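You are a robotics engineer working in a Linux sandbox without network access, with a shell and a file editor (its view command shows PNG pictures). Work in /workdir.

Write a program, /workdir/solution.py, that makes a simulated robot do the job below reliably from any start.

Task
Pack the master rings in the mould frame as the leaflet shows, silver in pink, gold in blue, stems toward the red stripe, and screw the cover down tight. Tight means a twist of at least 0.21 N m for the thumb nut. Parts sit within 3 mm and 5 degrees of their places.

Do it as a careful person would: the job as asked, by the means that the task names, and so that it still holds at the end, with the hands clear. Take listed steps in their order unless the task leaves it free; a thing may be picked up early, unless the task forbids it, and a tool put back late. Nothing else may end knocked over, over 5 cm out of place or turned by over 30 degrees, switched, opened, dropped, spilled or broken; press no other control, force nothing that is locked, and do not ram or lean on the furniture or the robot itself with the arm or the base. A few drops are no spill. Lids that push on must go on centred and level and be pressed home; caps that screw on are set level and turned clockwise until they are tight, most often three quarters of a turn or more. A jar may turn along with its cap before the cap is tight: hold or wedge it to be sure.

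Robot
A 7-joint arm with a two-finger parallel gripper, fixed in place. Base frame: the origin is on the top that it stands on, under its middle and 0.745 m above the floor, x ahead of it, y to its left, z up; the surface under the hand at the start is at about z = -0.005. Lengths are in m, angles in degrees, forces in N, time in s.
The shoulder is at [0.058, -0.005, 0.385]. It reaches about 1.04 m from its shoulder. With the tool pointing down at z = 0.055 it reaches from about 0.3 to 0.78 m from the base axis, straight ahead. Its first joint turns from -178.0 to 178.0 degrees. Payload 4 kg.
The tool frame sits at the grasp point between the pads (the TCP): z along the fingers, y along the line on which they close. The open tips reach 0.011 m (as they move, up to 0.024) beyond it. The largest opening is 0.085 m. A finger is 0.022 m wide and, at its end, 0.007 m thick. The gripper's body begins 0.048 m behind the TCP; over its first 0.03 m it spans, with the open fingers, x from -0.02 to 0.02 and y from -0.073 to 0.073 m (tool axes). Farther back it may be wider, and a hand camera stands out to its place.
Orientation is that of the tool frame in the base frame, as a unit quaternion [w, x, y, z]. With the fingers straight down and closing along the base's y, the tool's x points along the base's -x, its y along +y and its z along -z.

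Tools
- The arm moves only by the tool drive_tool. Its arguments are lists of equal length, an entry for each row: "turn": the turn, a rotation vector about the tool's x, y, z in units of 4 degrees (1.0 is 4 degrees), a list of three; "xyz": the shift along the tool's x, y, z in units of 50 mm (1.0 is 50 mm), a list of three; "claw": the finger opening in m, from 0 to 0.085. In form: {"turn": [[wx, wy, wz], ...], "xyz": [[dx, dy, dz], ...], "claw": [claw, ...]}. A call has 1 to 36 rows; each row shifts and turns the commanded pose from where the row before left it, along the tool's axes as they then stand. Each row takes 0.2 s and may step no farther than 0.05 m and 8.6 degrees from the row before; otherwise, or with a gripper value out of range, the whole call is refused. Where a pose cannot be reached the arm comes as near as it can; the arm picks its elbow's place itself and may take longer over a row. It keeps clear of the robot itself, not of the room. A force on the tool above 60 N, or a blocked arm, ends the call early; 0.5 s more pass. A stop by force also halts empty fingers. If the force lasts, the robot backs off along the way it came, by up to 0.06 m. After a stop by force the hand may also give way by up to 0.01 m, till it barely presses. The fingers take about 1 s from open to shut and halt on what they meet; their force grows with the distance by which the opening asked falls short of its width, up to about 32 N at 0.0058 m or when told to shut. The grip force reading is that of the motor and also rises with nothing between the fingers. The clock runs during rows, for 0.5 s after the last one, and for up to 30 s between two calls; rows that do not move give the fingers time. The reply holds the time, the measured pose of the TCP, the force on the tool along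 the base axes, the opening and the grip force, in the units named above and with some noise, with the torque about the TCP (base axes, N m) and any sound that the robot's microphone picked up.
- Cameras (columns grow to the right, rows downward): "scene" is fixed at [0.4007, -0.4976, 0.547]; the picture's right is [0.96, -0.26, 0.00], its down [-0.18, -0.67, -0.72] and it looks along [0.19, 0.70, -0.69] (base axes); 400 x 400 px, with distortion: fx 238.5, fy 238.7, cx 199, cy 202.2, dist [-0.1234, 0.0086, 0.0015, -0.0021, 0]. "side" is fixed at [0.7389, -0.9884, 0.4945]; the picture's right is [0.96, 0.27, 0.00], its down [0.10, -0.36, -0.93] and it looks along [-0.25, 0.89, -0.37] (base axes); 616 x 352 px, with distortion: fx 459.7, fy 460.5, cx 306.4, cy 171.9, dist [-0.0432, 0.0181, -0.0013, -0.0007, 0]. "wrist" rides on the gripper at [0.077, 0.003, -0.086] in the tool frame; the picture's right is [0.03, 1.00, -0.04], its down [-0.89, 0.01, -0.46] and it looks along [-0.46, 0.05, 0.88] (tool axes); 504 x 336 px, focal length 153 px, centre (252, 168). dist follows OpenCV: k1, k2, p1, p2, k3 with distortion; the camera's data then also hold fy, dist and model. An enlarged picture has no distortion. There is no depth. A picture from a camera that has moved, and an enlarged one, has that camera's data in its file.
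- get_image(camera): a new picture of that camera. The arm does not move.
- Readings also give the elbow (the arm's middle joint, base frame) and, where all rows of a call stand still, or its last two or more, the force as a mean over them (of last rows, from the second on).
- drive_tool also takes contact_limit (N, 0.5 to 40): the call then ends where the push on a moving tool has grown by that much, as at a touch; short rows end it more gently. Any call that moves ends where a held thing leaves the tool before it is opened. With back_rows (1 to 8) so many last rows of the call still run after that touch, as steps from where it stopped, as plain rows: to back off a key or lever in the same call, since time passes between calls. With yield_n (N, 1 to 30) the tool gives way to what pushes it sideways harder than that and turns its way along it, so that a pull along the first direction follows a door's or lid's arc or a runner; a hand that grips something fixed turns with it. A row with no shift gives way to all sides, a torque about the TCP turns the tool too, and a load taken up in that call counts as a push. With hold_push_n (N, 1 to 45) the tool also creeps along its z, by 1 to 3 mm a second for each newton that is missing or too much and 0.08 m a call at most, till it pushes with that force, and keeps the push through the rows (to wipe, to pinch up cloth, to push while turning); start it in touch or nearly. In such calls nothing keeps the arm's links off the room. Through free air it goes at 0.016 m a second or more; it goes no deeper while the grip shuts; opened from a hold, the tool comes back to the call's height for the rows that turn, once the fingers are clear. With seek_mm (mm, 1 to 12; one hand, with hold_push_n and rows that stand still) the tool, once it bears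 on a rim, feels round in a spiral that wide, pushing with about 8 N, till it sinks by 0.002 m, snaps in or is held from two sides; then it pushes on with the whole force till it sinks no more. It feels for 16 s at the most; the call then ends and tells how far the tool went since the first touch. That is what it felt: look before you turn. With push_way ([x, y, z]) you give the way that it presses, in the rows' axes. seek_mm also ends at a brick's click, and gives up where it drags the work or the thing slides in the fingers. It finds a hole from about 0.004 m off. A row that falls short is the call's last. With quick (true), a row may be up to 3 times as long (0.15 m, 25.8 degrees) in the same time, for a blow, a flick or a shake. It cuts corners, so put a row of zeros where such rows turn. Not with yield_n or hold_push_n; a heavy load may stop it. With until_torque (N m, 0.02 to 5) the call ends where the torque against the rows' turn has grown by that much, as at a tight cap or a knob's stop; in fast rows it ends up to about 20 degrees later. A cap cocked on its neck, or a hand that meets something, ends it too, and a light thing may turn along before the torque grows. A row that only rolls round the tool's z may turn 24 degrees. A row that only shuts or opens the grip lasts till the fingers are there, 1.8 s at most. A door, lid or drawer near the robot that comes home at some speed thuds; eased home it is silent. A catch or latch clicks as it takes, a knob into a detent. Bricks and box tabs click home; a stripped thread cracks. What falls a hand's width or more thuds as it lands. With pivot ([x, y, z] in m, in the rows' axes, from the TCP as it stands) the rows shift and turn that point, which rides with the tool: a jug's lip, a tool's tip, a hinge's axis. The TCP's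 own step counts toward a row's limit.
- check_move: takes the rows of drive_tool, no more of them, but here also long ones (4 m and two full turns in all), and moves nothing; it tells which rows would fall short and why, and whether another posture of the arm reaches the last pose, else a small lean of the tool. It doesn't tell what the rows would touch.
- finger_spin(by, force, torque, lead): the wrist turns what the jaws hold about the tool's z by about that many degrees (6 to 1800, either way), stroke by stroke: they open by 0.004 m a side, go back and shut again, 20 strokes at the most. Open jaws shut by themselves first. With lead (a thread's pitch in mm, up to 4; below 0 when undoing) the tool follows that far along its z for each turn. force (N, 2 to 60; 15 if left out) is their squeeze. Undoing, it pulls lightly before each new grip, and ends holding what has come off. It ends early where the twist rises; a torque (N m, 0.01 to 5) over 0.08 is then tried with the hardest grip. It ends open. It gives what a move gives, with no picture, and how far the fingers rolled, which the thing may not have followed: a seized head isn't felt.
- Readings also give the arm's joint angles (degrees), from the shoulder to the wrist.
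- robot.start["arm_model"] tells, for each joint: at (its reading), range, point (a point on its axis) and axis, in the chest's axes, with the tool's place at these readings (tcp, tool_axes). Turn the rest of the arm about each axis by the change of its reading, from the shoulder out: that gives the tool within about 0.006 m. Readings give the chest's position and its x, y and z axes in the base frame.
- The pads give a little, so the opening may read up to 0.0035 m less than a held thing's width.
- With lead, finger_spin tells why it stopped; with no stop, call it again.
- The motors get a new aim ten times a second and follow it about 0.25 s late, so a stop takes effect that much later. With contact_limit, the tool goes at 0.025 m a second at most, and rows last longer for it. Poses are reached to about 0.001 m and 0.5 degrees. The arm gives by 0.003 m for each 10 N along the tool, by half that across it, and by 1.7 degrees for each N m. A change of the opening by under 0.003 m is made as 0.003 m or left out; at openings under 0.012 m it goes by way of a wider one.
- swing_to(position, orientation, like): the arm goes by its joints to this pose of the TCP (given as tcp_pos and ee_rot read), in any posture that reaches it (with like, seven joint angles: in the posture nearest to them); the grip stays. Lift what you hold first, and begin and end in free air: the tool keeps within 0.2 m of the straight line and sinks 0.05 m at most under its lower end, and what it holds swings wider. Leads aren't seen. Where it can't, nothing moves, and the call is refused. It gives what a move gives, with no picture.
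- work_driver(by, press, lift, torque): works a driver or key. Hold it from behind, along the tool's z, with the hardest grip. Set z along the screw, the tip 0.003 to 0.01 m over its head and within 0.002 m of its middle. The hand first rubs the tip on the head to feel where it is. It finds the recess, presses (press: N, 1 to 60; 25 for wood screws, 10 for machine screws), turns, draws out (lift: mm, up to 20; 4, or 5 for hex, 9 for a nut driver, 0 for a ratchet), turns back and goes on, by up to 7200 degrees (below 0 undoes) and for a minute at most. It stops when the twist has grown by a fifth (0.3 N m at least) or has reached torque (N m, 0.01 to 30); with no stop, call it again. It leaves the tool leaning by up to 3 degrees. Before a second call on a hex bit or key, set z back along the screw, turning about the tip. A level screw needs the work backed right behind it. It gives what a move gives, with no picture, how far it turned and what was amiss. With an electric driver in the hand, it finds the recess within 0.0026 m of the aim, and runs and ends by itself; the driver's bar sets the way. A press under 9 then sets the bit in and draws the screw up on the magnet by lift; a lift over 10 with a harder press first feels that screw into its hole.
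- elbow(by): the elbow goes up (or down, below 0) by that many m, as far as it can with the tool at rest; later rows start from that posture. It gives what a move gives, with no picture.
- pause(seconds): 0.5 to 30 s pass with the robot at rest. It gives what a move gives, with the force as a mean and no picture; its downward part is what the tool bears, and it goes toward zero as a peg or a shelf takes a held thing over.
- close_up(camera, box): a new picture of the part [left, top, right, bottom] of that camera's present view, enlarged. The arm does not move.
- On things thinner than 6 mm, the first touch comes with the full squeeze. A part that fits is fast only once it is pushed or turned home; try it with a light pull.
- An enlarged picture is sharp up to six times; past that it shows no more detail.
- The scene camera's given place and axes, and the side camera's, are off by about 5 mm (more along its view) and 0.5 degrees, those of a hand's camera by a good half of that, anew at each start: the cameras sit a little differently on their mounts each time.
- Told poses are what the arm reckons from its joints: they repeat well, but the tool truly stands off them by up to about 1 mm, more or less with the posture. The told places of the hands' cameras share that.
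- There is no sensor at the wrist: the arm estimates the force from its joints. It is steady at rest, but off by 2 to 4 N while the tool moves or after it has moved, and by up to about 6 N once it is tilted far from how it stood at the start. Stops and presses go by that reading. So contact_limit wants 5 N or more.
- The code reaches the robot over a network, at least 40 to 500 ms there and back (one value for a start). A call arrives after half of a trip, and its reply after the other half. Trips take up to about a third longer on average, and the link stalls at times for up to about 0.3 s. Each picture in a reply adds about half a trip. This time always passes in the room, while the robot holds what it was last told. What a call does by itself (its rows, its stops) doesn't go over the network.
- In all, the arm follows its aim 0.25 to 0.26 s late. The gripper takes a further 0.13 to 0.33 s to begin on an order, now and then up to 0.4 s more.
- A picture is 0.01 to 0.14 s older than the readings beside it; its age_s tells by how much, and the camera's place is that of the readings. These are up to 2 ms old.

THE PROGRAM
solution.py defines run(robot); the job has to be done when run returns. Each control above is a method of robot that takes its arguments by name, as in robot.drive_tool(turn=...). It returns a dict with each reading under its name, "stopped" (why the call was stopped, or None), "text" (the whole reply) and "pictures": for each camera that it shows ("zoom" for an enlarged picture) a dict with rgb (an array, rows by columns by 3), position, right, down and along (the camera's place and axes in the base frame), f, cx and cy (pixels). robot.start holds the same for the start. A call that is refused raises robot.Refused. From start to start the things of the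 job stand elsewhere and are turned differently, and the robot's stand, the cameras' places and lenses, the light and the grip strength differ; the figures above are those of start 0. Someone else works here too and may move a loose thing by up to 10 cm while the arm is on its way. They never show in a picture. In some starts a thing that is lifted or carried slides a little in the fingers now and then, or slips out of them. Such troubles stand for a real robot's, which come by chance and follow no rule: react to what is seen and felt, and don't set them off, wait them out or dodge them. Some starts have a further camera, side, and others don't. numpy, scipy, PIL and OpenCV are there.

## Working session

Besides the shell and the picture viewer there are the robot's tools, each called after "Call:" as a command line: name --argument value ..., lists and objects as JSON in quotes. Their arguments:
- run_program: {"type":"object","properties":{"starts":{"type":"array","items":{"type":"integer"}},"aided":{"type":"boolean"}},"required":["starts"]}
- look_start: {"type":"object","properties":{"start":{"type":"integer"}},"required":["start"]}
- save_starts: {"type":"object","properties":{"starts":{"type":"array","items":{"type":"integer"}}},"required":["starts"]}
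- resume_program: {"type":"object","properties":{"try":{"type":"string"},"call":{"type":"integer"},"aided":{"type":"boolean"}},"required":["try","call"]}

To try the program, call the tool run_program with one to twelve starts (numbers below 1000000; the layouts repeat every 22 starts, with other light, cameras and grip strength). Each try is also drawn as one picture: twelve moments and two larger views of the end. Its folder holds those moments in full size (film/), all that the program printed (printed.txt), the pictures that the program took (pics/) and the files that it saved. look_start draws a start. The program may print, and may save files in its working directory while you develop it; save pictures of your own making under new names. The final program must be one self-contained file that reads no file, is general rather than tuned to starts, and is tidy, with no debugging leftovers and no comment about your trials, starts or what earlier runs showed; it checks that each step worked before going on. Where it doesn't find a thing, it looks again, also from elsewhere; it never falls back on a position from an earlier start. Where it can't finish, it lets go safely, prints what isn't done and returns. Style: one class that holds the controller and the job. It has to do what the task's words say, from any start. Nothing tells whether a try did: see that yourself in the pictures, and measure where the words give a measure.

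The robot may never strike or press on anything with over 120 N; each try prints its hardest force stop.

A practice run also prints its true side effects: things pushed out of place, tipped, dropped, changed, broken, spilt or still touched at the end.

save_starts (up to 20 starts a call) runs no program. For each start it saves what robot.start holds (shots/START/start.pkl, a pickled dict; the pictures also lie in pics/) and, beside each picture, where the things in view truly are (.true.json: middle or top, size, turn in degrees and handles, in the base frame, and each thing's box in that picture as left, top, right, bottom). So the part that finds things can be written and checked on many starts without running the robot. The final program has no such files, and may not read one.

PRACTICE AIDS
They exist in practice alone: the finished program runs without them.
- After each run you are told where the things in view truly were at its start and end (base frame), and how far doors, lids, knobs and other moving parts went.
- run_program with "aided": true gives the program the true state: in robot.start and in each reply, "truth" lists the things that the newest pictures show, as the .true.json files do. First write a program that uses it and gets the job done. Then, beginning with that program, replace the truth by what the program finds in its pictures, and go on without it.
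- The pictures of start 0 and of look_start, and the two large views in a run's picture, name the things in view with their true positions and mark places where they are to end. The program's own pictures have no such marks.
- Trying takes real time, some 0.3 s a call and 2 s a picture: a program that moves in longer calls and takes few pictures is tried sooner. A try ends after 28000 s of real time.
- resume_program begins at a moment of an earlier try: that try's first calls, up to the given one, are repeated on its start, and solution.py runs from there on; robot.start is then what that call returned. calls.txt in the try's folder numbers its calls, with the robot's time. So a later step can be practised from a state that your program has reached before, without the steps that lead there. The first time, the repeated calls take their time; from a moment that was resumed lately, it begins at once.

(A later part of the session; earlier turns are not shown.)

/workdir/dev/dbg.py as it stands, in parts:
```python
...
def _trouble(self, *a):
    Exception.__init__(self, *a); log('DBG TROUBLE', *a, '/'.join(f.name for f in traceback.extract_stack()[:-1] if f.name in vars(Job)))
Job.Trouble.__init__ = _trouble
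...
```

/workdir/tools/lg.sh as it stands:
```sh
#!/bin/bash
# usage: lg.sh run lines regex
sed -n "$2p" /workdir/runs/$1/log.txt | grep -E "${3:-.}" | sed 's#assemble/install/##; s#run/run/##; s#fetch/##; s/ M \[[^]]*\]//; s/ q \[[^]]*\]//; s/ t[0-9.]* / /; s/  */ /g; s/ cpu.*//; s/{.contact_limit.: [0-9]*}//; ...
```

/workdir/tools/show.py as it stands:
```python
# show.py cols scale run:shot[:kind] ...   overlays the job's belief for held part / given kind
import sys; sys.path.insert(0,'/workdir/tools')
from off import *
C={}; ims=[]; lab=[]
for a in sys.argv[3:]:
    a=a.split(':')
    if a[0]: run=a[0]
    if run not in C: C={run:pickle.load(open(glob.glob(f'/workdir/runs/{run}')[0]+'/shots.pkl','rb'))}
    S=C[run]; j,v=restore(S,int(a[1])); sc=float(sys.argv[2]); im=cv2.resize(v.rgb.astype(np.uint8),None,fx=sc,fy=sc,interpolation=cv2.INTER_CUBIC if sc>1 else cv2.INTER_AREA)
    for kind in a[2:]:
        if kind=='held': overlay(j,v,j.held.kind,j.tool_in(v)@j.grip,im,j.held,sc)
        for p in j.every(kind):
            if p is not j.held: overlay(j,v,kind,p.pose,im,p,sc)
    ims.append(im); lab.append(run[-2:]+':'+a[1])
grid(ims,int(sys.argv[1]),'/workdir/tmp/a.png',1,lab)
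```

Call:
run_program --starts '[91,92,96,97,102,103]' --aided true

```text
start 91: the program ran to its end; ended at 2197 s after 1219 calls; force stops 0; side effects: none; picture: runs/063_start91/film.png
truly, at the start (base frame, m): mould clamp base middle [0.351, 0.073, 0.025], turned -127.0 degrees; double mould frame middle [0.483, 0.301, 0.007], turned -130.0 degrees; cover plate middle [0.122, -0.146, 0.011], turned 28.0 degrees; guide pin middle [0.385, -0.161, 0.021], turned 63.0 degrees; rubber bed middle [0.718, 0.256, 0.003], turned 107.0 degrees; master ring middle [0.482, -0.023, 0.019], turned -151.0 degrees; rubber pad middle [0.745, 0.14, 0.013], turned -105.0 degrees; guide pin middle [0.357, -0.187, 0.021], turned -40.0 degrees; rubber bed middle [0.285, 0.244, 0.003], turned 159.0 degrees; master ring middle [0.534, 0.003, 0.019], turned -154.0 degrees; rubber pad middle [0.217, -0.255, 0.013], turned -135.0 degrees; thumb nut middle [0.431, -0.117, 0.005], turned 47.0 degrees; thumb nut middle [0.242, -0.324, 0.005], turned -16.0 degrees; leaflet middle [0.614, -0.148, 0.125], turned -139.0 degrees; ring rest middle [0.514, -0.022, 0.009], turned -154.0 degrees; pin block middle [0.339, -0.203, 0.005], turned -138.0 degrees
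truly, at the end (base frame, m): mould clamp base middle [0.35, 0.07, 0.025], turned -127.0 degrees; double mould frame middle [0.351, 0.07, 0.02], turned 53.0 degrees; cover plate middle [0.35, 0.07, 0.042], turned 53.0 degrees; guide pin middle [0.379, 0.048, 0.023], turned -37.0 degrees; rubber bed middle [0.37, 0.094, 0.017], turned -127.0 degrees; master ring middle [0.368, 0.096, 0.019], turned -127.0 degrees; rubber pad middle [0.37, 0.095, 0.026], turned -127.0 degrees; guide pin middle [0.321, 0.092, 0.023], turned -37.0 degrees; rubber bed middle [0.332, 0.045, 0.017], turned -127.0 degrees; master ring middle [0.33, 0.046, 0.019], turned -128.0 degrees; rubber pad middle [0.332, 0.045, 0.026], turned -127.0 degrees; thumb nut middle [0.304, 0.011, 0.041], turned -94.0 degrees; thumb nut middle [0.395, 0.13, 0.041], turned 142.0 degrees; ring rest middle [0.515, -0.022, 0.009], turned -154.0 degrees; wooden block middle [0.745, 0.14, 0.004], turned -105.0 degrees; leaflet middle [0.614, -0.148, 0.125], turned -139.0 degrees
The mould is packed, and both nuts are tight.
real 2596 cpu 199 MB 520

start 92: the program ran to its end; ended at 1738 s after 1100 calls; force stops 0; side effects: none; picture: runs/063_start92/film.png
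truly, at the start (base frame, m): mould clamp base middle [0.55, -0.106, 0.024], turned -49.0 degrees; double mould frame middle [0.294, -0.008, 0.006], turned 6.0 degrees; cover plate middle [0.729, -0.334, 0.01], turned 67.0 degrees; guide pin middle [0.751, -0.142, 0.02], turned -136.0 degrees; rubber bed middle [0.314, 0.258, 0.003], turned 112.0 degrees; master ring middle [0.571, 0.03, 0.019], turned -45.0 degrees; rubber pad middle [0.354, 0.165, 0.012], turned -75.0 degrees; guide pin middle [0.784, -0.16, 0.02], turned -65.0 degrees; rubber bed middle [0.401, -0.163, 0.003], turned -170.0 degrees; master ring middle [0.533, 0.063, 0.019], turned -23.0 degrees; rubber pad middle [0.945, -0.243, 0.012], turned -66.0 degrees; thumb nut middle [0.749, -0.096, 0.004], turned -47.0 degrees; thumb nut middle [0.567, -0.296, 0.004], turned -93.0 degrees
truly, at the end (base frame, m): mould clamp base middle [0.55, -0.106, 0.024], turned -49.0 degrees; double mould frame middle [0.55, -0.106, 0.019], turned -48.0 degrees; cover plate middle [0.551, -0.106, 0.041], turned 132.0 degrees; guide pin middle [0.577, -0.082, 0.022], turned -138.0 degrees; rubber bed middle [0.53, -0.083, 0.016], turned -48.0 degrees; master ring middle [0.529, -0.085, 0.018], turned -49.0 degrees; rubber pad middle [0.53, -0.082, 0.025], turned -48.0 degrees; guide pin middle [0.524, -0.13, 0.022], turned -78.0 degrees; rubber bed middle [0.571, -0.128, 0.016], turned -48.0 degrees; master ring middle [0.568, -0.129, 0.018], turned -49.0 degrees; rubber pad middle [0.57, -0.128, 0.025], turned -48.0 degrees; thumb nut middle [0.502, -0.052, 0.04], turned 60.0 degrees; thumb nut middle [0.598, -0.161, 0.04], turned -90.0 degrees; ring rest middle [0.56, 0.056, 0.009], turned -38.0 degrees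; wooden block middle [0.354, 0.165, 0.003], turned -75.0 degrees; pin block middle [0.804, -0.172, 0.005], turned -29.0 degrees
The mould is packed, and both nuts are tight.
real 2006 cpu 190 MB 520

start 96: the program ran to its end; ended at 2424 s after 1231 calls; force stops 0; side effects: none; picture: runs/063_start96/film.png
truly, at the start (base frame, m): mould clamp base middle [0.481, 0.182, 0.021], turned -17.0 degrees; double mould frame middle [0.219, 0.084, 0.004], turned 47.0 degrees; cover plate middle [0.748, 0.125, 0.007], turned 73.0 degrees; guide pin middle [0.339, 0.318, 0.017], turned -120.0 degrees; rubber bed middle [0.068, 0.272, 0.0], turned -131.0 degrees; master ring middle [0.606, 0.255, 0.019], turned 6.0 degrees; rubber pad middle [0.216, 0.25, 0.009], turned -11.0 degrees; guide pin middle [0.376, 0.319, 0.017], turned -94.0 degrees; rubber bed middle [0.01, 0.363, 0.0], turned -104.0 degrees; master ring middle [0.671, 0.262, 0.019], turned 9.0 degrees; rubber pad middle [0.858, 0.353, 0.009], turned 24.0 degrees; thumb nut middle [0.742, 0.279, 0.002], turned -68.0 degrees; thumb nut middle [0.5, 0.062, 0.002], turned -154.0 degrees; leaflet middle [0.376, 0.481, 0.128], turned 8.0 degrees; pin block middle [0.4, 0.319, 0.002], turned 1.0 degrees; wooden block middle [0.216, 0.25, 0.0], turned -11.0 degrees
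truly, at the end (base frame, m): mould clamp base middle [0.48, 0.182, 0.021], turned -17.0 degrees; double mould frame middle [0.481, 0.182, 0.017], turned 163.0 degrees; cover plate middle [0.481, 0.182, 0.038], turned -16.0 degrees; guide pin middle [0.491, 0.216, 0.019], turned -32.0 degrees; rubber bed middle [0.452, 0.191, 0.013], turned -17.0 degrees; master ring middle [0.451, 0.189, 0.016], turned -18.0 degrees; rubber pad middle [0.452, 0.191, 0.022], turned -17.0 degrees; guide pin middle [0.47, 0.148, 0.019], turned -8.0 degrees; rubber bed middle [0.51, 0.174, 0.013], turned -17.0 degrees; master ring middle [0.51, 0.172, 0.016], turned -18.0 degrees; rubber pad middle [0.51, 0.174, 0.022], turned 163.0 degrees; thumb nut middle [0.41, 0.203, 0.038], turned 62.0 degrees; thumb nut middle [0.55, 0.161, 0.037], turned 169.0 degrees; pin block middle [0.4, 0.319, 0.002], turned 1.0 degrees; ring rest middle [0.637, 0.273, 0.007], turned 6.0 degrees; leaflet middle [0.376, 0.481, 0.128], turned 8.0 degrees
The mould is packed, and both nuts are tight.
real 2489 cpu 199 MB 519

start 97: the program ran to its end; ended at 2209 s after 1228 calls; force stops 0; side effects: none; picture: runs/063_start97/film.png
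truly, at the start (base frame, m): mould clamp base middle [0.325, 0.03, 0.022], turned -38.0 degrees; double mould frame middle [0.226, 0.25, 0.005], turned -12.0 degrees; cover plate middle [0.295, -0.161, 0.009], turned -46.0 degrees; guide pin middle [0.432, -0.072, 0.019], turned 51.0 degrees; rubber bed middle [0.324, 0.498, 0.002], turned -166.0 degrees; master ring middle [0.406, 0.096, 0.02], turned -52.0 degrees; rubber pad middle [0.014, 0.313, 0.01], turned -27.0 degrees; guide pin middle [0.448, -0.106, 0.019], turned 26.0 degrees; rubber bed middle [0.174, -0.069, 0.002], turned 48.0 degrees; master ring middle [0.37, 0.151, 0.02], turned -57.0 degrees; rubber pad middle [0.646, -0.112, 0.01], turned -39.0 degrees; thumb nut middle [0.579, -0.035, 0.003], turned -21.0 degrees; thumb nut middle [0.589, -0.209, 0.003], turned -45.0 degrees; leaflet middle [0.548, 0.24, 0.123], turned -46.0 degrees; ring rest middle [0.399, 0.132, 0.009], turned -57.0 degrees
truly, at the end (base frame, m): mould clamp base middle [0.325, 0.03, 0.022], turned -38.0 degrees; double mould frame middle [0.326, 0.03, 0.018], turned -38.0 degrees; cover plate middle [0.326, 0.03, 0.04], turned -38.0 degrees; guide pin middle [0.348, 0.058, 0.021], turned 53.0 degrees; rubber bed middle [0.302, 0.049, 0.015], turned -38.0 degrees; master ring middle [0.301, 0.047, 0.017], turned -39.0 degrees; guide pin middle [0.304, 0.002, 0.021], turned -1.0 degrees; rubber bed middle [0.351, 0.011, 0.015], turned -38.0 degrees; master ring middle [0.35, 0.01, 0.017], turned -38.0 degrees; rubber pad middle [0.35, 0.011, 0.024], turned 142.0 degrees; thumb nut middle [0.384, -0.015, 0.039], turned -41.0 degrees; thumb nut middle [0.267, 0.075, 0.039], turned -124.0 degrees; ring rest middle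 [0.399, 0.132, 0.009], turned -57.0 degrees; leaflet middle [0.548, 0.24, 0.123], turned -46.0 degrees; pin block middle [0.457, -0.128, 0.004], turned -65.0 degrees; wooden block middle [0.015, 0.312, 0.002], turned -27.0 degrees
The mould is packed, and both nuts are tight.
real 2432 cpu 194 MB 520

start 102: the program ran to its end; ended at 1965 s after 1190 calls; force stops 0; side effects: none; picture: runs/063_start102/film.png
truly, at the start (base frame, m): mould clamp base middle [0.475, 0.064, 0.025], turned 106.0 degrees; double mould frame middle [0.775, 0.066, 0.006], turned -7.0 degrees; cover plate middle [0.225, 0.112, 0.01], turned -173.0 degrees; guide pin middle [0.65, 0.286, 0.021], turned 164.0 degrees; rubber bed middle [0.324, 0.319, 0.003], turned -167.0 degrees; master ring middle [0.46, 0.287, 0.021], turned -16.0 degrees; rubber pad middle [0.155, 0.276, 0.012], turned 11.0 degrees; guide pin middle [0.69, 0.279, 0.021], turned -148.0 degrees; rubber bed middle [0.16, 0.371, 0.003], turned 102.0 degrees; master ring middle [0.515, 0.272, 0.021], turned -26.0 degrees; rubber pad middle [0.866, 0.187, 0.012], turned 18.0 degrees; thumb nut middle [0.669, 0.169, 0.004], turned 139.0 degrees; thumb nut middle [0.61, 0.256, 0.004], turned 156.0 degrees; ring rest middle [0.492, 0.292, 0.009], turned -16.0 degrees; leaflet middle [0.494, 0.476, 0.124], turned -3.0 degrees; pin block middle [0.715, 0.275, 0.005], turned -9.0 degrees
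truly, at the end (base frame, m): mould clamp base middle [0.475, 0.063, 0.025], turned 106.0 degrees; double mould frame middle [0.475, 0.063, 0.021], turned 107.0 degrees; cover plate middle [0.476, 0.063, 0.044], turned 106.0 degrees; guide pin middle [0.438, 0.052, 0.023], turned 167.0 degrees; rubber bed middle [0.484, 0.03, 0.017], turned 107.0 degrees; master ring middle [0.487, 0.031, 0.02], turned 106.0 degrees; rubber pad middle [0.484, 0.031, 0.027], turned -73.0 degrees; guide pin middle [0.513, 0.074, 0.023], turned -134.0 degrees; rubber bed middle [0.465, 0.094, 0.017], turned 107.0 degrees; master ring middle [0.467, 0.095, 0.02], turned 107.0 degrees; rubber pad middle [0.466, 0.094, 0.027], turned -74.0 degrees; thumb nut middle [0.453, 0.14, 0.043], turned 2.0 degrees; thumb nut middle [0.498, -0.013, 0.043], turned 0.0 degrees; pin block middle [0.715, 0.275, 0.005], turned -9.0 degrees; wooden block middle [0.866, 0.188, 0.002], turned 19.0 degrees; ring rest middle [0.493, 0.293, 0.009], turned -16.0 degrees
The mould is packed, and both nuts are tight.
real 2164 cpu 202 MB 519

start 103: the program ran to its end; ended at 1913 s after 987 calls; force stops 0; side effects: none; picture: runs/063_start103/film.png
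truly, at the start (base frame, m): mould clamp base middle [0.221, 0.414, 0.02], turned -113.0 degrees; double mould frame middle [0.186, 0.204, 0.002], turned -16.0 degrees; cover plate middle [0.134, 0.663, 0.006], turned -77.0 degrees; guide pin middle [0.323, 0.25, 0.016], turned 162.0 degrees; rubber bed middle [0.257, 0.604, -0.001], turned -74.0 degrees; master ring middle [0.357, 0.461, 0.017], turned -91.0 degrees; rubber pad middle [0.242, 0.778, 0.008], turned -70.0 degrees; guide pin middle [0.328, 0.211, 0.016], turned 55.0 degrees; rubber bed middle [0.541, 0.694, -0.001], turned -112.0 degrees; master ring middle [0.357, 0.402, 0.017], turned -90.0 degrees; rubber pad middle [0.323, 0.049, 0.008], turned -91.0 degrees; thumb nut middle [0.302, 0.093, 0.0], turned 152.0 degrees; thumb nut middle [0.378, 0.25, 0.0], turned -71.0 degrees; leaflet middle [0.524, 0.416, 0.123], turned -90.0 degrees; ring rest middle [0.371, 0.432, 0.005], turned -90.0 degrees; pin block middle [0.331, 0.186, 0.001], turned -83.0 degrees
truly, at the end (base frame, m): mould clamp base middle [0.221, 0.414, 0.02], turned -113.0 degrees; double mould frame middle [0.22, 0.415, 0.016], turned 67.0 degrees; cover plate middle [0.134, 0.663, 0.006], turned -77.0 degrees; guide pin middle [0.255, 0.4, 0.018], turned -143.0 degrees; rubber bed middle [0.234, 0.445, 0.012], turned -113.0 degrees; master ring middle [0.27, 0.345, 0.006], turned 174.0 degrees; rubber pad middle [0.242, 0.778, 0.008], turned -70.0 degrees; guide pin middle [0.186, 0.43, 0.018], turned 127.0 degrees; rubber bed middle [0.207, 0.386, 0.012], turned -113.0 degrees; master ring middle [0.358, 0.403, 0.017], turned -90.0 degrees; rubber pad middle [0.323, 0.049, 0.008], turned -91.0 degrees; thumb nut middle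 [0.302, 0.093, 0.0], turned 152.0 degrees; thumb nut middle [0.378, 0.25, 0.0], turned -71.0 degrees; talc jar middle [0.617, 0.84, 0.044], turned -159.0 degrees; leaflet middle [0.546, 0.383, 0.123], turned -95.0 degrees; wooden block middle [0.242, 0.778, -0.001], turned -70.0 degrees
Not done: the ring slipped out of the fingers; not in place: silver ring, gold ring, pink pad, blue pad, cover, nut, nut.
real 1543 cpu 367 MB 533
```

```bash
cd /workdir; for r in 91 92 96 97 102 103; do echo == $r; grep -n TROUBLE runs/063_start$r/log.txt | sed 's#run/run/assemble/install/##; s/DBG TROUBLE//' | cut -c1-160; done
```

```text
== 91
873: the pad slipped out of the fingers place/close_in/face/try_travel/swing/note
== 92
522: the bed slipped out of the fingers place/close_in/try_travel/move/follow/note
== 96
458: the frame slipped out of the fingers place/close_in/face/try_travel/swing/note
566: the bed slipped out of the fingers fetch/pick/lift/move/follow/note
643: the bed slipped out of the fingers place/feel/move/follow/note
1069: the pad slipped out of the fingers fetch/pick/lift/move/follow/note
== 97
545: the bed slipped out of the fingers place/feel/move/follow/note
887: the pad slipped out of the fingers fetch/pick/lift/move/follow/note
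== 102
1154: the nut does not sit in its place confirm
1282: the nut is not where it was fetch/pick/close_in
== 103
520: the bed slipped out of the fingers place/feel/move/follow/note
721: the ring slipped out of the fingers place/close_in/face/try_travel/swing/note
```

```bash
cd /workdir; tools/lg.sh 063_start103 '700,722' | tail -12;  tools/lg.sh 063_start103 '722,1500' 'DBG|shot' | grep -v sweep | grep -A1 -E "shot" | grep -v '^--' | paste - - | sed 's#find_again/inspect/sight/look##' | head -40
```

```text
#571 pick/settle 4 [371.9 461.1 39.5] F [-0.6, 2.2, 2.6] gap 28.7 0.0 
#572 pick/settle 4 [371.6 461.2 39.2] F [0.3, 3.0, 2.9] gap 28.7 0.0 
#573 pick/settle 4 [371. 460.7 39.6] F [-0.9, 1.6, 2.9] gap 28.7 0.0 
#574 pick/settle 4 [371.3 460.6 39.4] F [-0.2, -0.7, 2.1] gap 28.7 0.0 
#575 pick/set_claw 2 [371.2 460.7 39.7] F [-0.3, -0.6, 2.3] gap 22.3 45.1 
#576 pick/lift 5 [371.6 460.7 74.3] F [-0.4, -0.1, -0.1] gap 22.3 45.0 
#577 shot 138 place/check_grip/look
DBG check_grip ring d [ 0.1 -0.1 0. ] [ 0. -1.4 -0.3] TRUE [-0.4 0.3 -0.3] yaw -0.2 tilt 0/1
#578 place/close_in/face/try_travel 2 [370.5 460.6 95.7] F [-1.3, 0.5, 3.0] gap 22.3 44.3 
#579 place/close_in/face/try_travel/swing 0 [281.8 418.3 151.7] F [0.1, 3.1, 2.3] gap 0.0 36.1 the held thing left the tool
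DBG TROUBLE the ring slipped out of the fingers place/close_in/face/try_travel/swing/note
#580 withdraw/set_claw 2 [282.3 418.5 151.6] F [-0.1, 2.8, 2.2] gap 28.1 0.1 
#586 shot 139 	DBG sight base None r0.020 [220.9 414.4 6.5] -113.3 [0.98 1. nan 0.75]
#592 shot 140 	DBG sight base None r0.020 [221. 414. 6.5] -113.3 [0.99 1. nan 0.62]
#598 shot 141 	DBG sight ring silver r0.050 NONE TRUE [73.3 26. 9.7] yaw -77.8 tilt 90/0
#600 shot 142 	DBG sight ring silver r0.050 NONE TRUE [73.3 26. 9.7] yaw -77.8 tilt 90/0
#606 shot 143 	DBG sight ring silver r0.050 NONE TRUE [73.3 26. -4.6] yaw -77.8 tilt 90/0
#613 shot 144 	DBG sight ring silver r0.050 NONE TRUE [73.3 26. -4.6] yaw -77.8 tilt 90/0
#618 shot 145 	DBG sight ring silver r0.050 NONE TRUE [ 73.3 26. -20.9] yaw -77.8 tilt 90/0
#620 shot 146 	DBG sight ring silver r0.050 NONE TRUE [ 73.3 26. -20.9] yaw -77.8 tilt 90/0
#622 shot 147 	DBG sight ring silver r0.050 NONE TRUE [ -8.9 90.4 -112.1] yaw 18.2 tilt 0/1
#624 shot 148 	DBG sight ring silver r0.050 NONE TRUE [ -8.9 90.4 -112.1] yaw 18.2 tilt 0/1
#629 shot 149 	DBG sight ring silver r0.140 NONE TRUE [73.3 26. 9.7] yaw -77.8 tilt 90/0
#631 shot 150 	DBG sight ring silver r0.140 NONE TRUE [73.3 26. 9.7] yaw -77.8 tilt 90/0
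#636 shot 151 	DBG sight ring silver r0.140 NONE TRUE [73.3 26. -4.6] yaw -77.8 tilt 90/0
#641 shot 152 	DBG sight ring silver r0.140 NONE TRUE [73.3 26. -4.6] yaw -77.8 tilt 90/0
#643 shot 153 	DBG sight ring silver r0.140 NONE TRUE [ 73.3 26. -20.9] yaw -77.8 tilt 90/0
#645 shot 154 	DBG sight ring silver r0.140 NONE TRUE [ 73.3 26. -20.9] yaw -77.8 tilt 90/0
#647 shot 155 	DBG sight ring silver r0.140 NONE TRUE [ -8.9 90.4 -112.1] yaw 18.2 tilt 0/1
#649 shot 156 	DBG sight ring silver r0.140 NONE TRUE [ -8.9 90.4 -112.1] yaw 18.2 tilt 0/1
#766 shot 214 	DBG sight ring silver r0.030 NONE TRUE [-254.4 55.8 20.7] yaw -75.9 tilt 0/0
#772 shot 215 	DBG sight ring silver r0.030 NONE TRUE [-254.4 55.8 20.7] yaw -75.9 tilt 0/0
#778 shot 216 	DBG sight ring silver r0.030 NONE TRUE [-264.5 394.4 9.7] yaw -175.1 tilt 90/0
#780 shot 217 	DBG sight ring silver r0.030 NONE TRUE [-264.5 394.4 9.7] yaw -175.1 tilt 90/0
#786 shot 218 	DBG sight ring silver r0.030 NONE TRUE [256.6 -2.8 -4.6] yaw 72.5 tilt 90/0
#791 shot 219 	DBG sight ring silver r0.030 NONE TRUE [256.6 -2.8 -4.6] yaw 72.5 tilt 90/0
#797 shot 220 	DBG sight ring silver r0.030 NONE TRUE [88.2 66.4 -4.6] yaw -79.4 tilt 90/0
#799 shot 221 	DBG sight ring silver r0.030 NONE TRUE [88.2 66.4 -4.6] yaw -79.4 tilt 90/0
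#805 shot 222 	DBG sight ring silver r0.030 NONE TRUE [-304.7 82.4 6.4] yaw -72.7 tilt 0/0
#811 shot 223 	DBG sight ring silver r0.030 NONE TRUE [-304.7 82.4 6.4] yaw -72.7 tilt 0/0
#929 shot 281 	DBG sight ring silver r0.030 NONE TRUE [-296.8 -237.6 20.7] yaw -79.3 tilt 0/0
#934 shot 282 	DBG sight ring silver r0.030 NONE TRUE [-296.8 -237.6 20.7] yaw -79.3 tilt 0/0
#939 shot 283 	DBG sight ring silver r0.030 NONE TRUE [-274.9 -64.3 20.7] yaw -70.5 tilt 0/0
#944 shot 284 	DBG sight ring silver r0.030 NONE TRUE [-274.9 -64.3 20.7] yaw -70.5 tilt 0/0
#950 shot 285 	DBG sight ring silver r0.030 NONE TRUE [253.9 5.3 -4.6] yaw 74.1 tilt 90/0
#955 shot 286 	DBG sight ring silver r0.030 NONE TRUE [253.9 5.3 -4.6] yaw 74.1 tilt 90/0
#961 shot 287 	DBG sight ring silver r0.030 NONE TRUE [90. 63.6 -4.6] yaw -80.7 tilt 90/0
#963 shot 288 	DBG sight ring silver r0.030 NONE TRUE [90. 63.6 -4.6] yaw -80.7 tilt 90/0
#969 shot 289 	DBG sight ring silver r0.030 NONE TRUE [-290.9 -228.5 6.4] yaw -78.9 tilt 0/0
#974 shot 290 	DBG sight ring silver r0.030 NONE TRUE [-290.9 -228.5 6.4] yaw -78.9 tilt 0/0
#979 shot 291 	DBG sight ring silver r0.030 NONE TRUE [-231.1 -312. 6.4] yaw -71.7 tilt 0/0
#985 shot 292 	DBG sight ring silver r0.030 NONE TRUE [-231.1 -312. 6.4] yaw -71.7 tilt 0/0
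```

View /workdir/runs/063_start103/film.png

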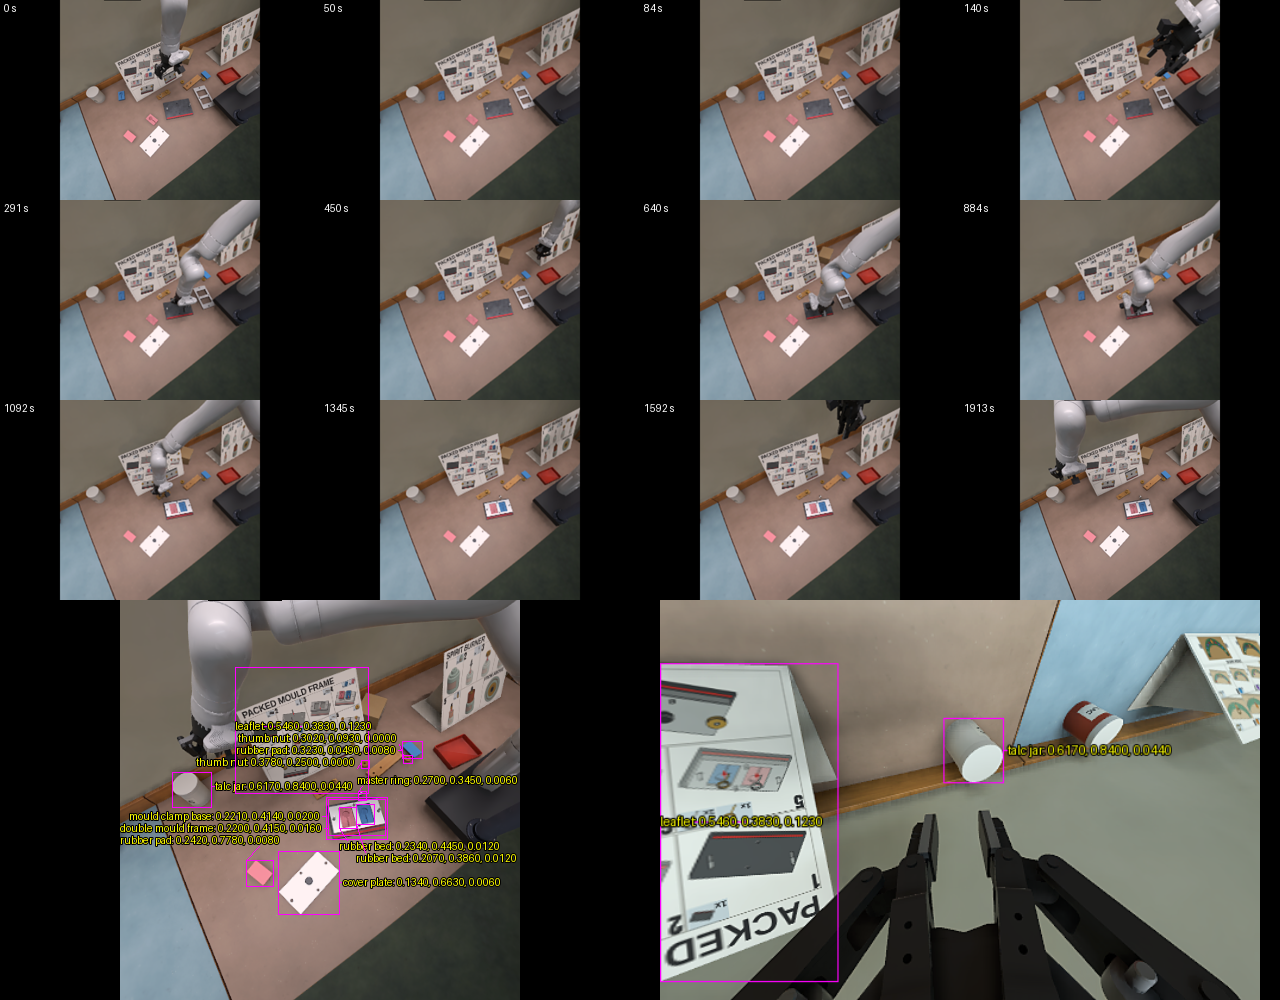

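```bash
cd /workdir; export OMP_NUM_THREADS=1; python tools/show.py 3 1 063_start103:141 :142 :143 :149 :150 :152
```

```text
(no output)
```

View /workdir/tmp/a.png

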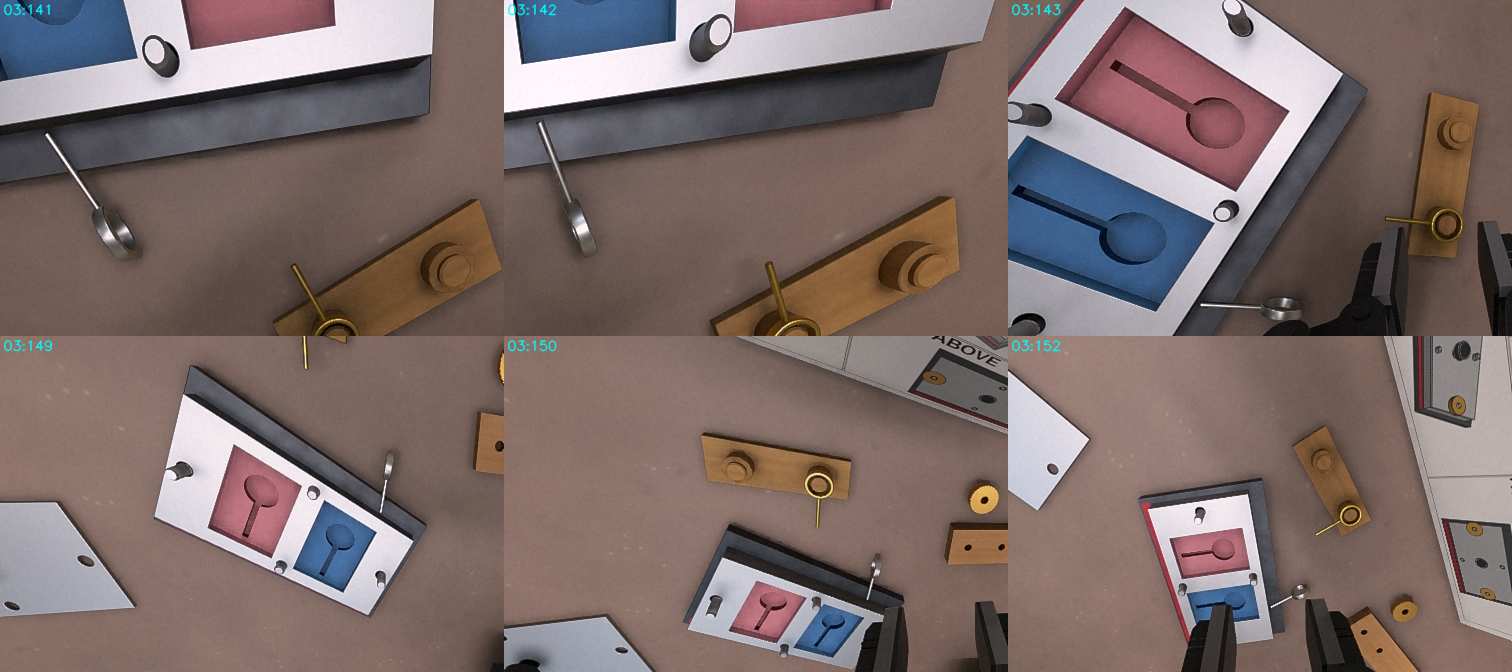

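```bash
cd /workdir; cat dev/t_drop.py dev/t_lab.py; grep -n '"ring"' src/*.py | cut -c1-170
```

```text
class Clumsy(Spy):
    CHANCE = dict(pin=.5, frame=.3, bed=.3, ring=.6, pad=.45, cover=.6, nut=.55)
    def __init__(s, robot):
        Spy.__init__(s, robot); s.busy = False; s.left = None; s.drops = {}; s.was = None
        s.rng = np.random.default_rng(int(abs(np.sum(robot.start['joint angles'])) * 100) + int(robot.start['pictures']['wrist']['rgb'].sum()) % 1000)
    def __getattr__(s, name):
        plain = Spy.__getattr__(s, name)
        def call(**kw):
            j = s.job; names = [f.name for f in traceback.extract_stack()]
            if s.busy: return plain(**kw)
            if j.held is not s.was:
                s.was = j.held; s.left = None
                if j.held is not None and s.rng.random() < s.CHANCE[j.held.kind] * .3 ** s.drops.get(id(j.held), 0):
                    s.left = int(s.rng.integers(1, 16))
            if s.left is not None:
                s.left -= 1
                if s.left < 0 and name in ('drive_tool', 'swing_to') and 'release' not in names:
                    s.left = None; s.busy = True; part = j.held; s.drops[id(part)] = s.drops.get(id(part), 0) + 1
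                    height = j.tool[2, 3] - j.table
                    amount = np.clip((height - (.12 if part.kind in ('frame', 'cover') else .07)) * 400, 0, 20)
                    turn = np.r_[s.rng.uniform(-1, 1, 2) * amount / 16, 0].tolist()
                    log(f'DBG DROP {part.kind} height {height*1e3:.0f} turn {np.multiply(turn, 16)}')
                    s.drive_tool(turn=[turn] * 4, xyz=[[0, 0, 0]] * 4, claw=[j.claw] * 4)
                    wide = min(.085, j.width + .008)
                    s.drive_tool(turn=[[0, 0, 0]] * 2, xyz=[[0, 0, 0]] * 2, claw=[wide] * 2)
                    r = s.drive_tool(turn=[[-t for t in turn]] * 4, xyz=[[0, 0, 0]] * 4, claw=[wide] * 4)
                    s.busy = False
                    return r
            return plain(**kw)
        return call
def run(robot):
    spy = Clumsy(robot); j = spy.job = Job(spy)
    guarded(spy, j, Job.run)
class Again(Exception): pass
def body(j):
    j.unreached = []
    rng = np.random.default_rng(SEED)
    ring = next(r for r in j.every('ring') if r.seat is None and r.colour == COLOUR)
    seat = j.shift(*np.multiply((WINDOW_X * (1 if COLOUR == 'gold' else -1), RECESS_Y, 11.5), j.unit))
    real, troubles, init = Job.place, [], Job.Trouble.__init__
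    def counted(s, *a): init(s, *a); troubles.append(a[0].replace('the ', '').replace('ring', '').replace('fingers', '').strip()[:9])
    Job.Trouble.__init__ = counted
    choose = Job.choose_hold
    def chosen(s, part, seat):
        h, d = choose(s, part, seat); troubles.append('D' if d else f'{h.side}'); return h, d
    Job.choose_hold = chosen
    first, at_seat, centre = [], Job.at_seat, Job.centre
    def once(s, *a):
        if first: first.clear(); raise s.Trouble('>')
        return at_seat(s, *a)
    def centred(s, *a): troubles.append('CENTRE'); centre(s, *a)
    Job.at_seat, Job.centre = once, centred
    def drop(s, seat):
        k = rng.choice(SPREADS)
        off = s.motion((*rng.normal(0, k, 2), rng.uniform(12, 30) + 2 * k, 0, 0, rng.choice((-1, 1)) * (8 + abs(rng.normal(0, 1.5 * k)))))
        if norm(off[:2, 3]) < 0.006: off[:2, 3] *= 0.006 / norm(off[:2, 3])
        tool = s.base.pose @ seat @ off @ inv(s.grip)
        while s.risk(tool, s.gap + 0.006, s.scenery(), [s.load()]) > 0.1 and tool[2, 3] < 0.2: tool = s.above(tool, 0.005)
        s.travel(tool); s.held = None; ring.pose, ring.fallen = s.tool @ s.grip, True
        s.set_claw(s.gap + 0.005); raise Again
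    for n in range(COUNT + 1):
        Job.place = drop if n < COUNT else real
        log('LAB', n); j.withdraw(); j.face(j.base); troubles.clear(); t = time.time()
        where(j, ring, seat, f'{n}:')
        try: first.append(1); j.install(ring, seat); print('     seated', *troubles); break
        except Again: print('     ', *troubles, round(time.time() - t))
        except j.Trouble as e: print('     FAILED', e, *troubles); break
src/00_head.py:25:    "ring": (22.0, 22.0, 6.0),
src/00_head.py:41:ROUND, KEYED = ("pin", "nut", "tumbled nut", "upturned nut"), ("bed", "ring")
src/00_head.py:42:RUBBER, SUNK = ("bed", "upturned bed", "pad"), ("bed", "ring", "pad")
src/00_head.py:44:GLEAM = {"ring": 1.1, "lying pin": 1.7}
src/00_head.py:48:STOCK = {"base": 1, "frame": 1, "cover": 1, "nut": 2, "bed": 2, "pad": 2, "ring": 2, "block": 1, "pin": 2}
src/00_head.py:50:RAISED = {"pad": 19.0, "ring": 26.0, "pin": 42.0}
src/00_head.py:62:    "ring": Handling(ACROSS, (0,), 3.9, 15),
src/00_head.py:71:         "ring": (RECESS_DEPTH, 5.8), "pad": (6.9, 5.4), "cover": (22.6, 4.0), "nut": (9.0, 4.0)}
src/00_head.py:94:    ("ring", "silver", (-WINDOW_X, RECESS_Y, 11.5)), ("ring", "gold", (WINDOW_X, RECESS_Y, 11.5)),
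src/10_shapes.py:54:        if kind == "ring":
src/10_shapes.py:91:        return self.unit * {"ring": STEM, "pin": width / 2,
src/10_shapes.py:103:        elif kind == "ring":
src/20_vision.py:199:        if kind == "ring":
src/20_vision.py:222:        if hidden.mean() > (0 if part is None else 0.5) or (kind == "ring" and hidden[0]):
src/20_vision.py:225:        if kind == "ring" and part and part.colour and self.rubber_colour(*0.6 * self.tint(view, kind, pose)):
src/20_vision.py:273:            aside = GLEAM[kind] * (1j * along if kind == "ring" else 1)
src/20_vision.py:299:        pitch = {"pin": 0.4, "ring": 0.7 if fine else 1.0, "bed": 1.5, "pad": 1.5, "frame": 2.0,
src/20_vision.py:332:        rise = {"base": 15, "tumbled nut": 9, "pin": 0, "lying pin": 0, "ring": 0}.get(kind, 3)
src/60_finding.py:131:        if part.kind == "ring":
src/60_finding.py:132:            part.warmth = np.mean([self.tint(view, "ring", part.pose) @ (1, -1) for view, _ in sightings])
src/60_finding.py:199:        boxes, options = self.scenery(self.every("ring") + self.every("pad") + self.every("bed")), []
src/60_finding.py:269:        silver, gold = sorted(self.every("ring"), key=lambda ring: ring.warmth)
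src/60_finding.py:271:        for part in self.every("ring") + self.every("pad"):
src/70_handling.py:11:                  "ring": STEM_WIDTH if by_stem else SIZE["ring"][0]}
src/70_handling.py:32:        spare = (6 if kind == "ring" else 12) * MM + 0.03 * np.sin(np.radians(abs(skew)))
src/70_handling.py:40:        return (1.8 if kind == "ring" else 4.5) * MM
src/70_handling.py:71:        elif kind == "ring" and not direct:
src/70_handling.py:74:        elif kind == "ring" and part.pose[2, 2] < 0.997:
src/70_handling.py:84:            elif kind == "ring":
src/70_handling.py:101:            if part.kind == "ring" and cost < 120:
src/70_handling.py:150:        if part.kind == "ring" and direct:
src/70_handling.py:154:        tool, beyond = part.pose @ hold.pose, 2 * MM * (part.kind == "ring" and not direct)
src/70_handling.py:185:        model = f"held {kind}" if kind in ("pin", "ring") else kind
src/80_job.py:67:            spots = (-4,) if part.kind == "ring" else (20, -20)
src/80_job.py:107:                leaning = part.kind == "ring" and not self.held and abs(part.pose[2, 0]) > 0.25
src/80_job.py:132:            if kind == "ring":
```

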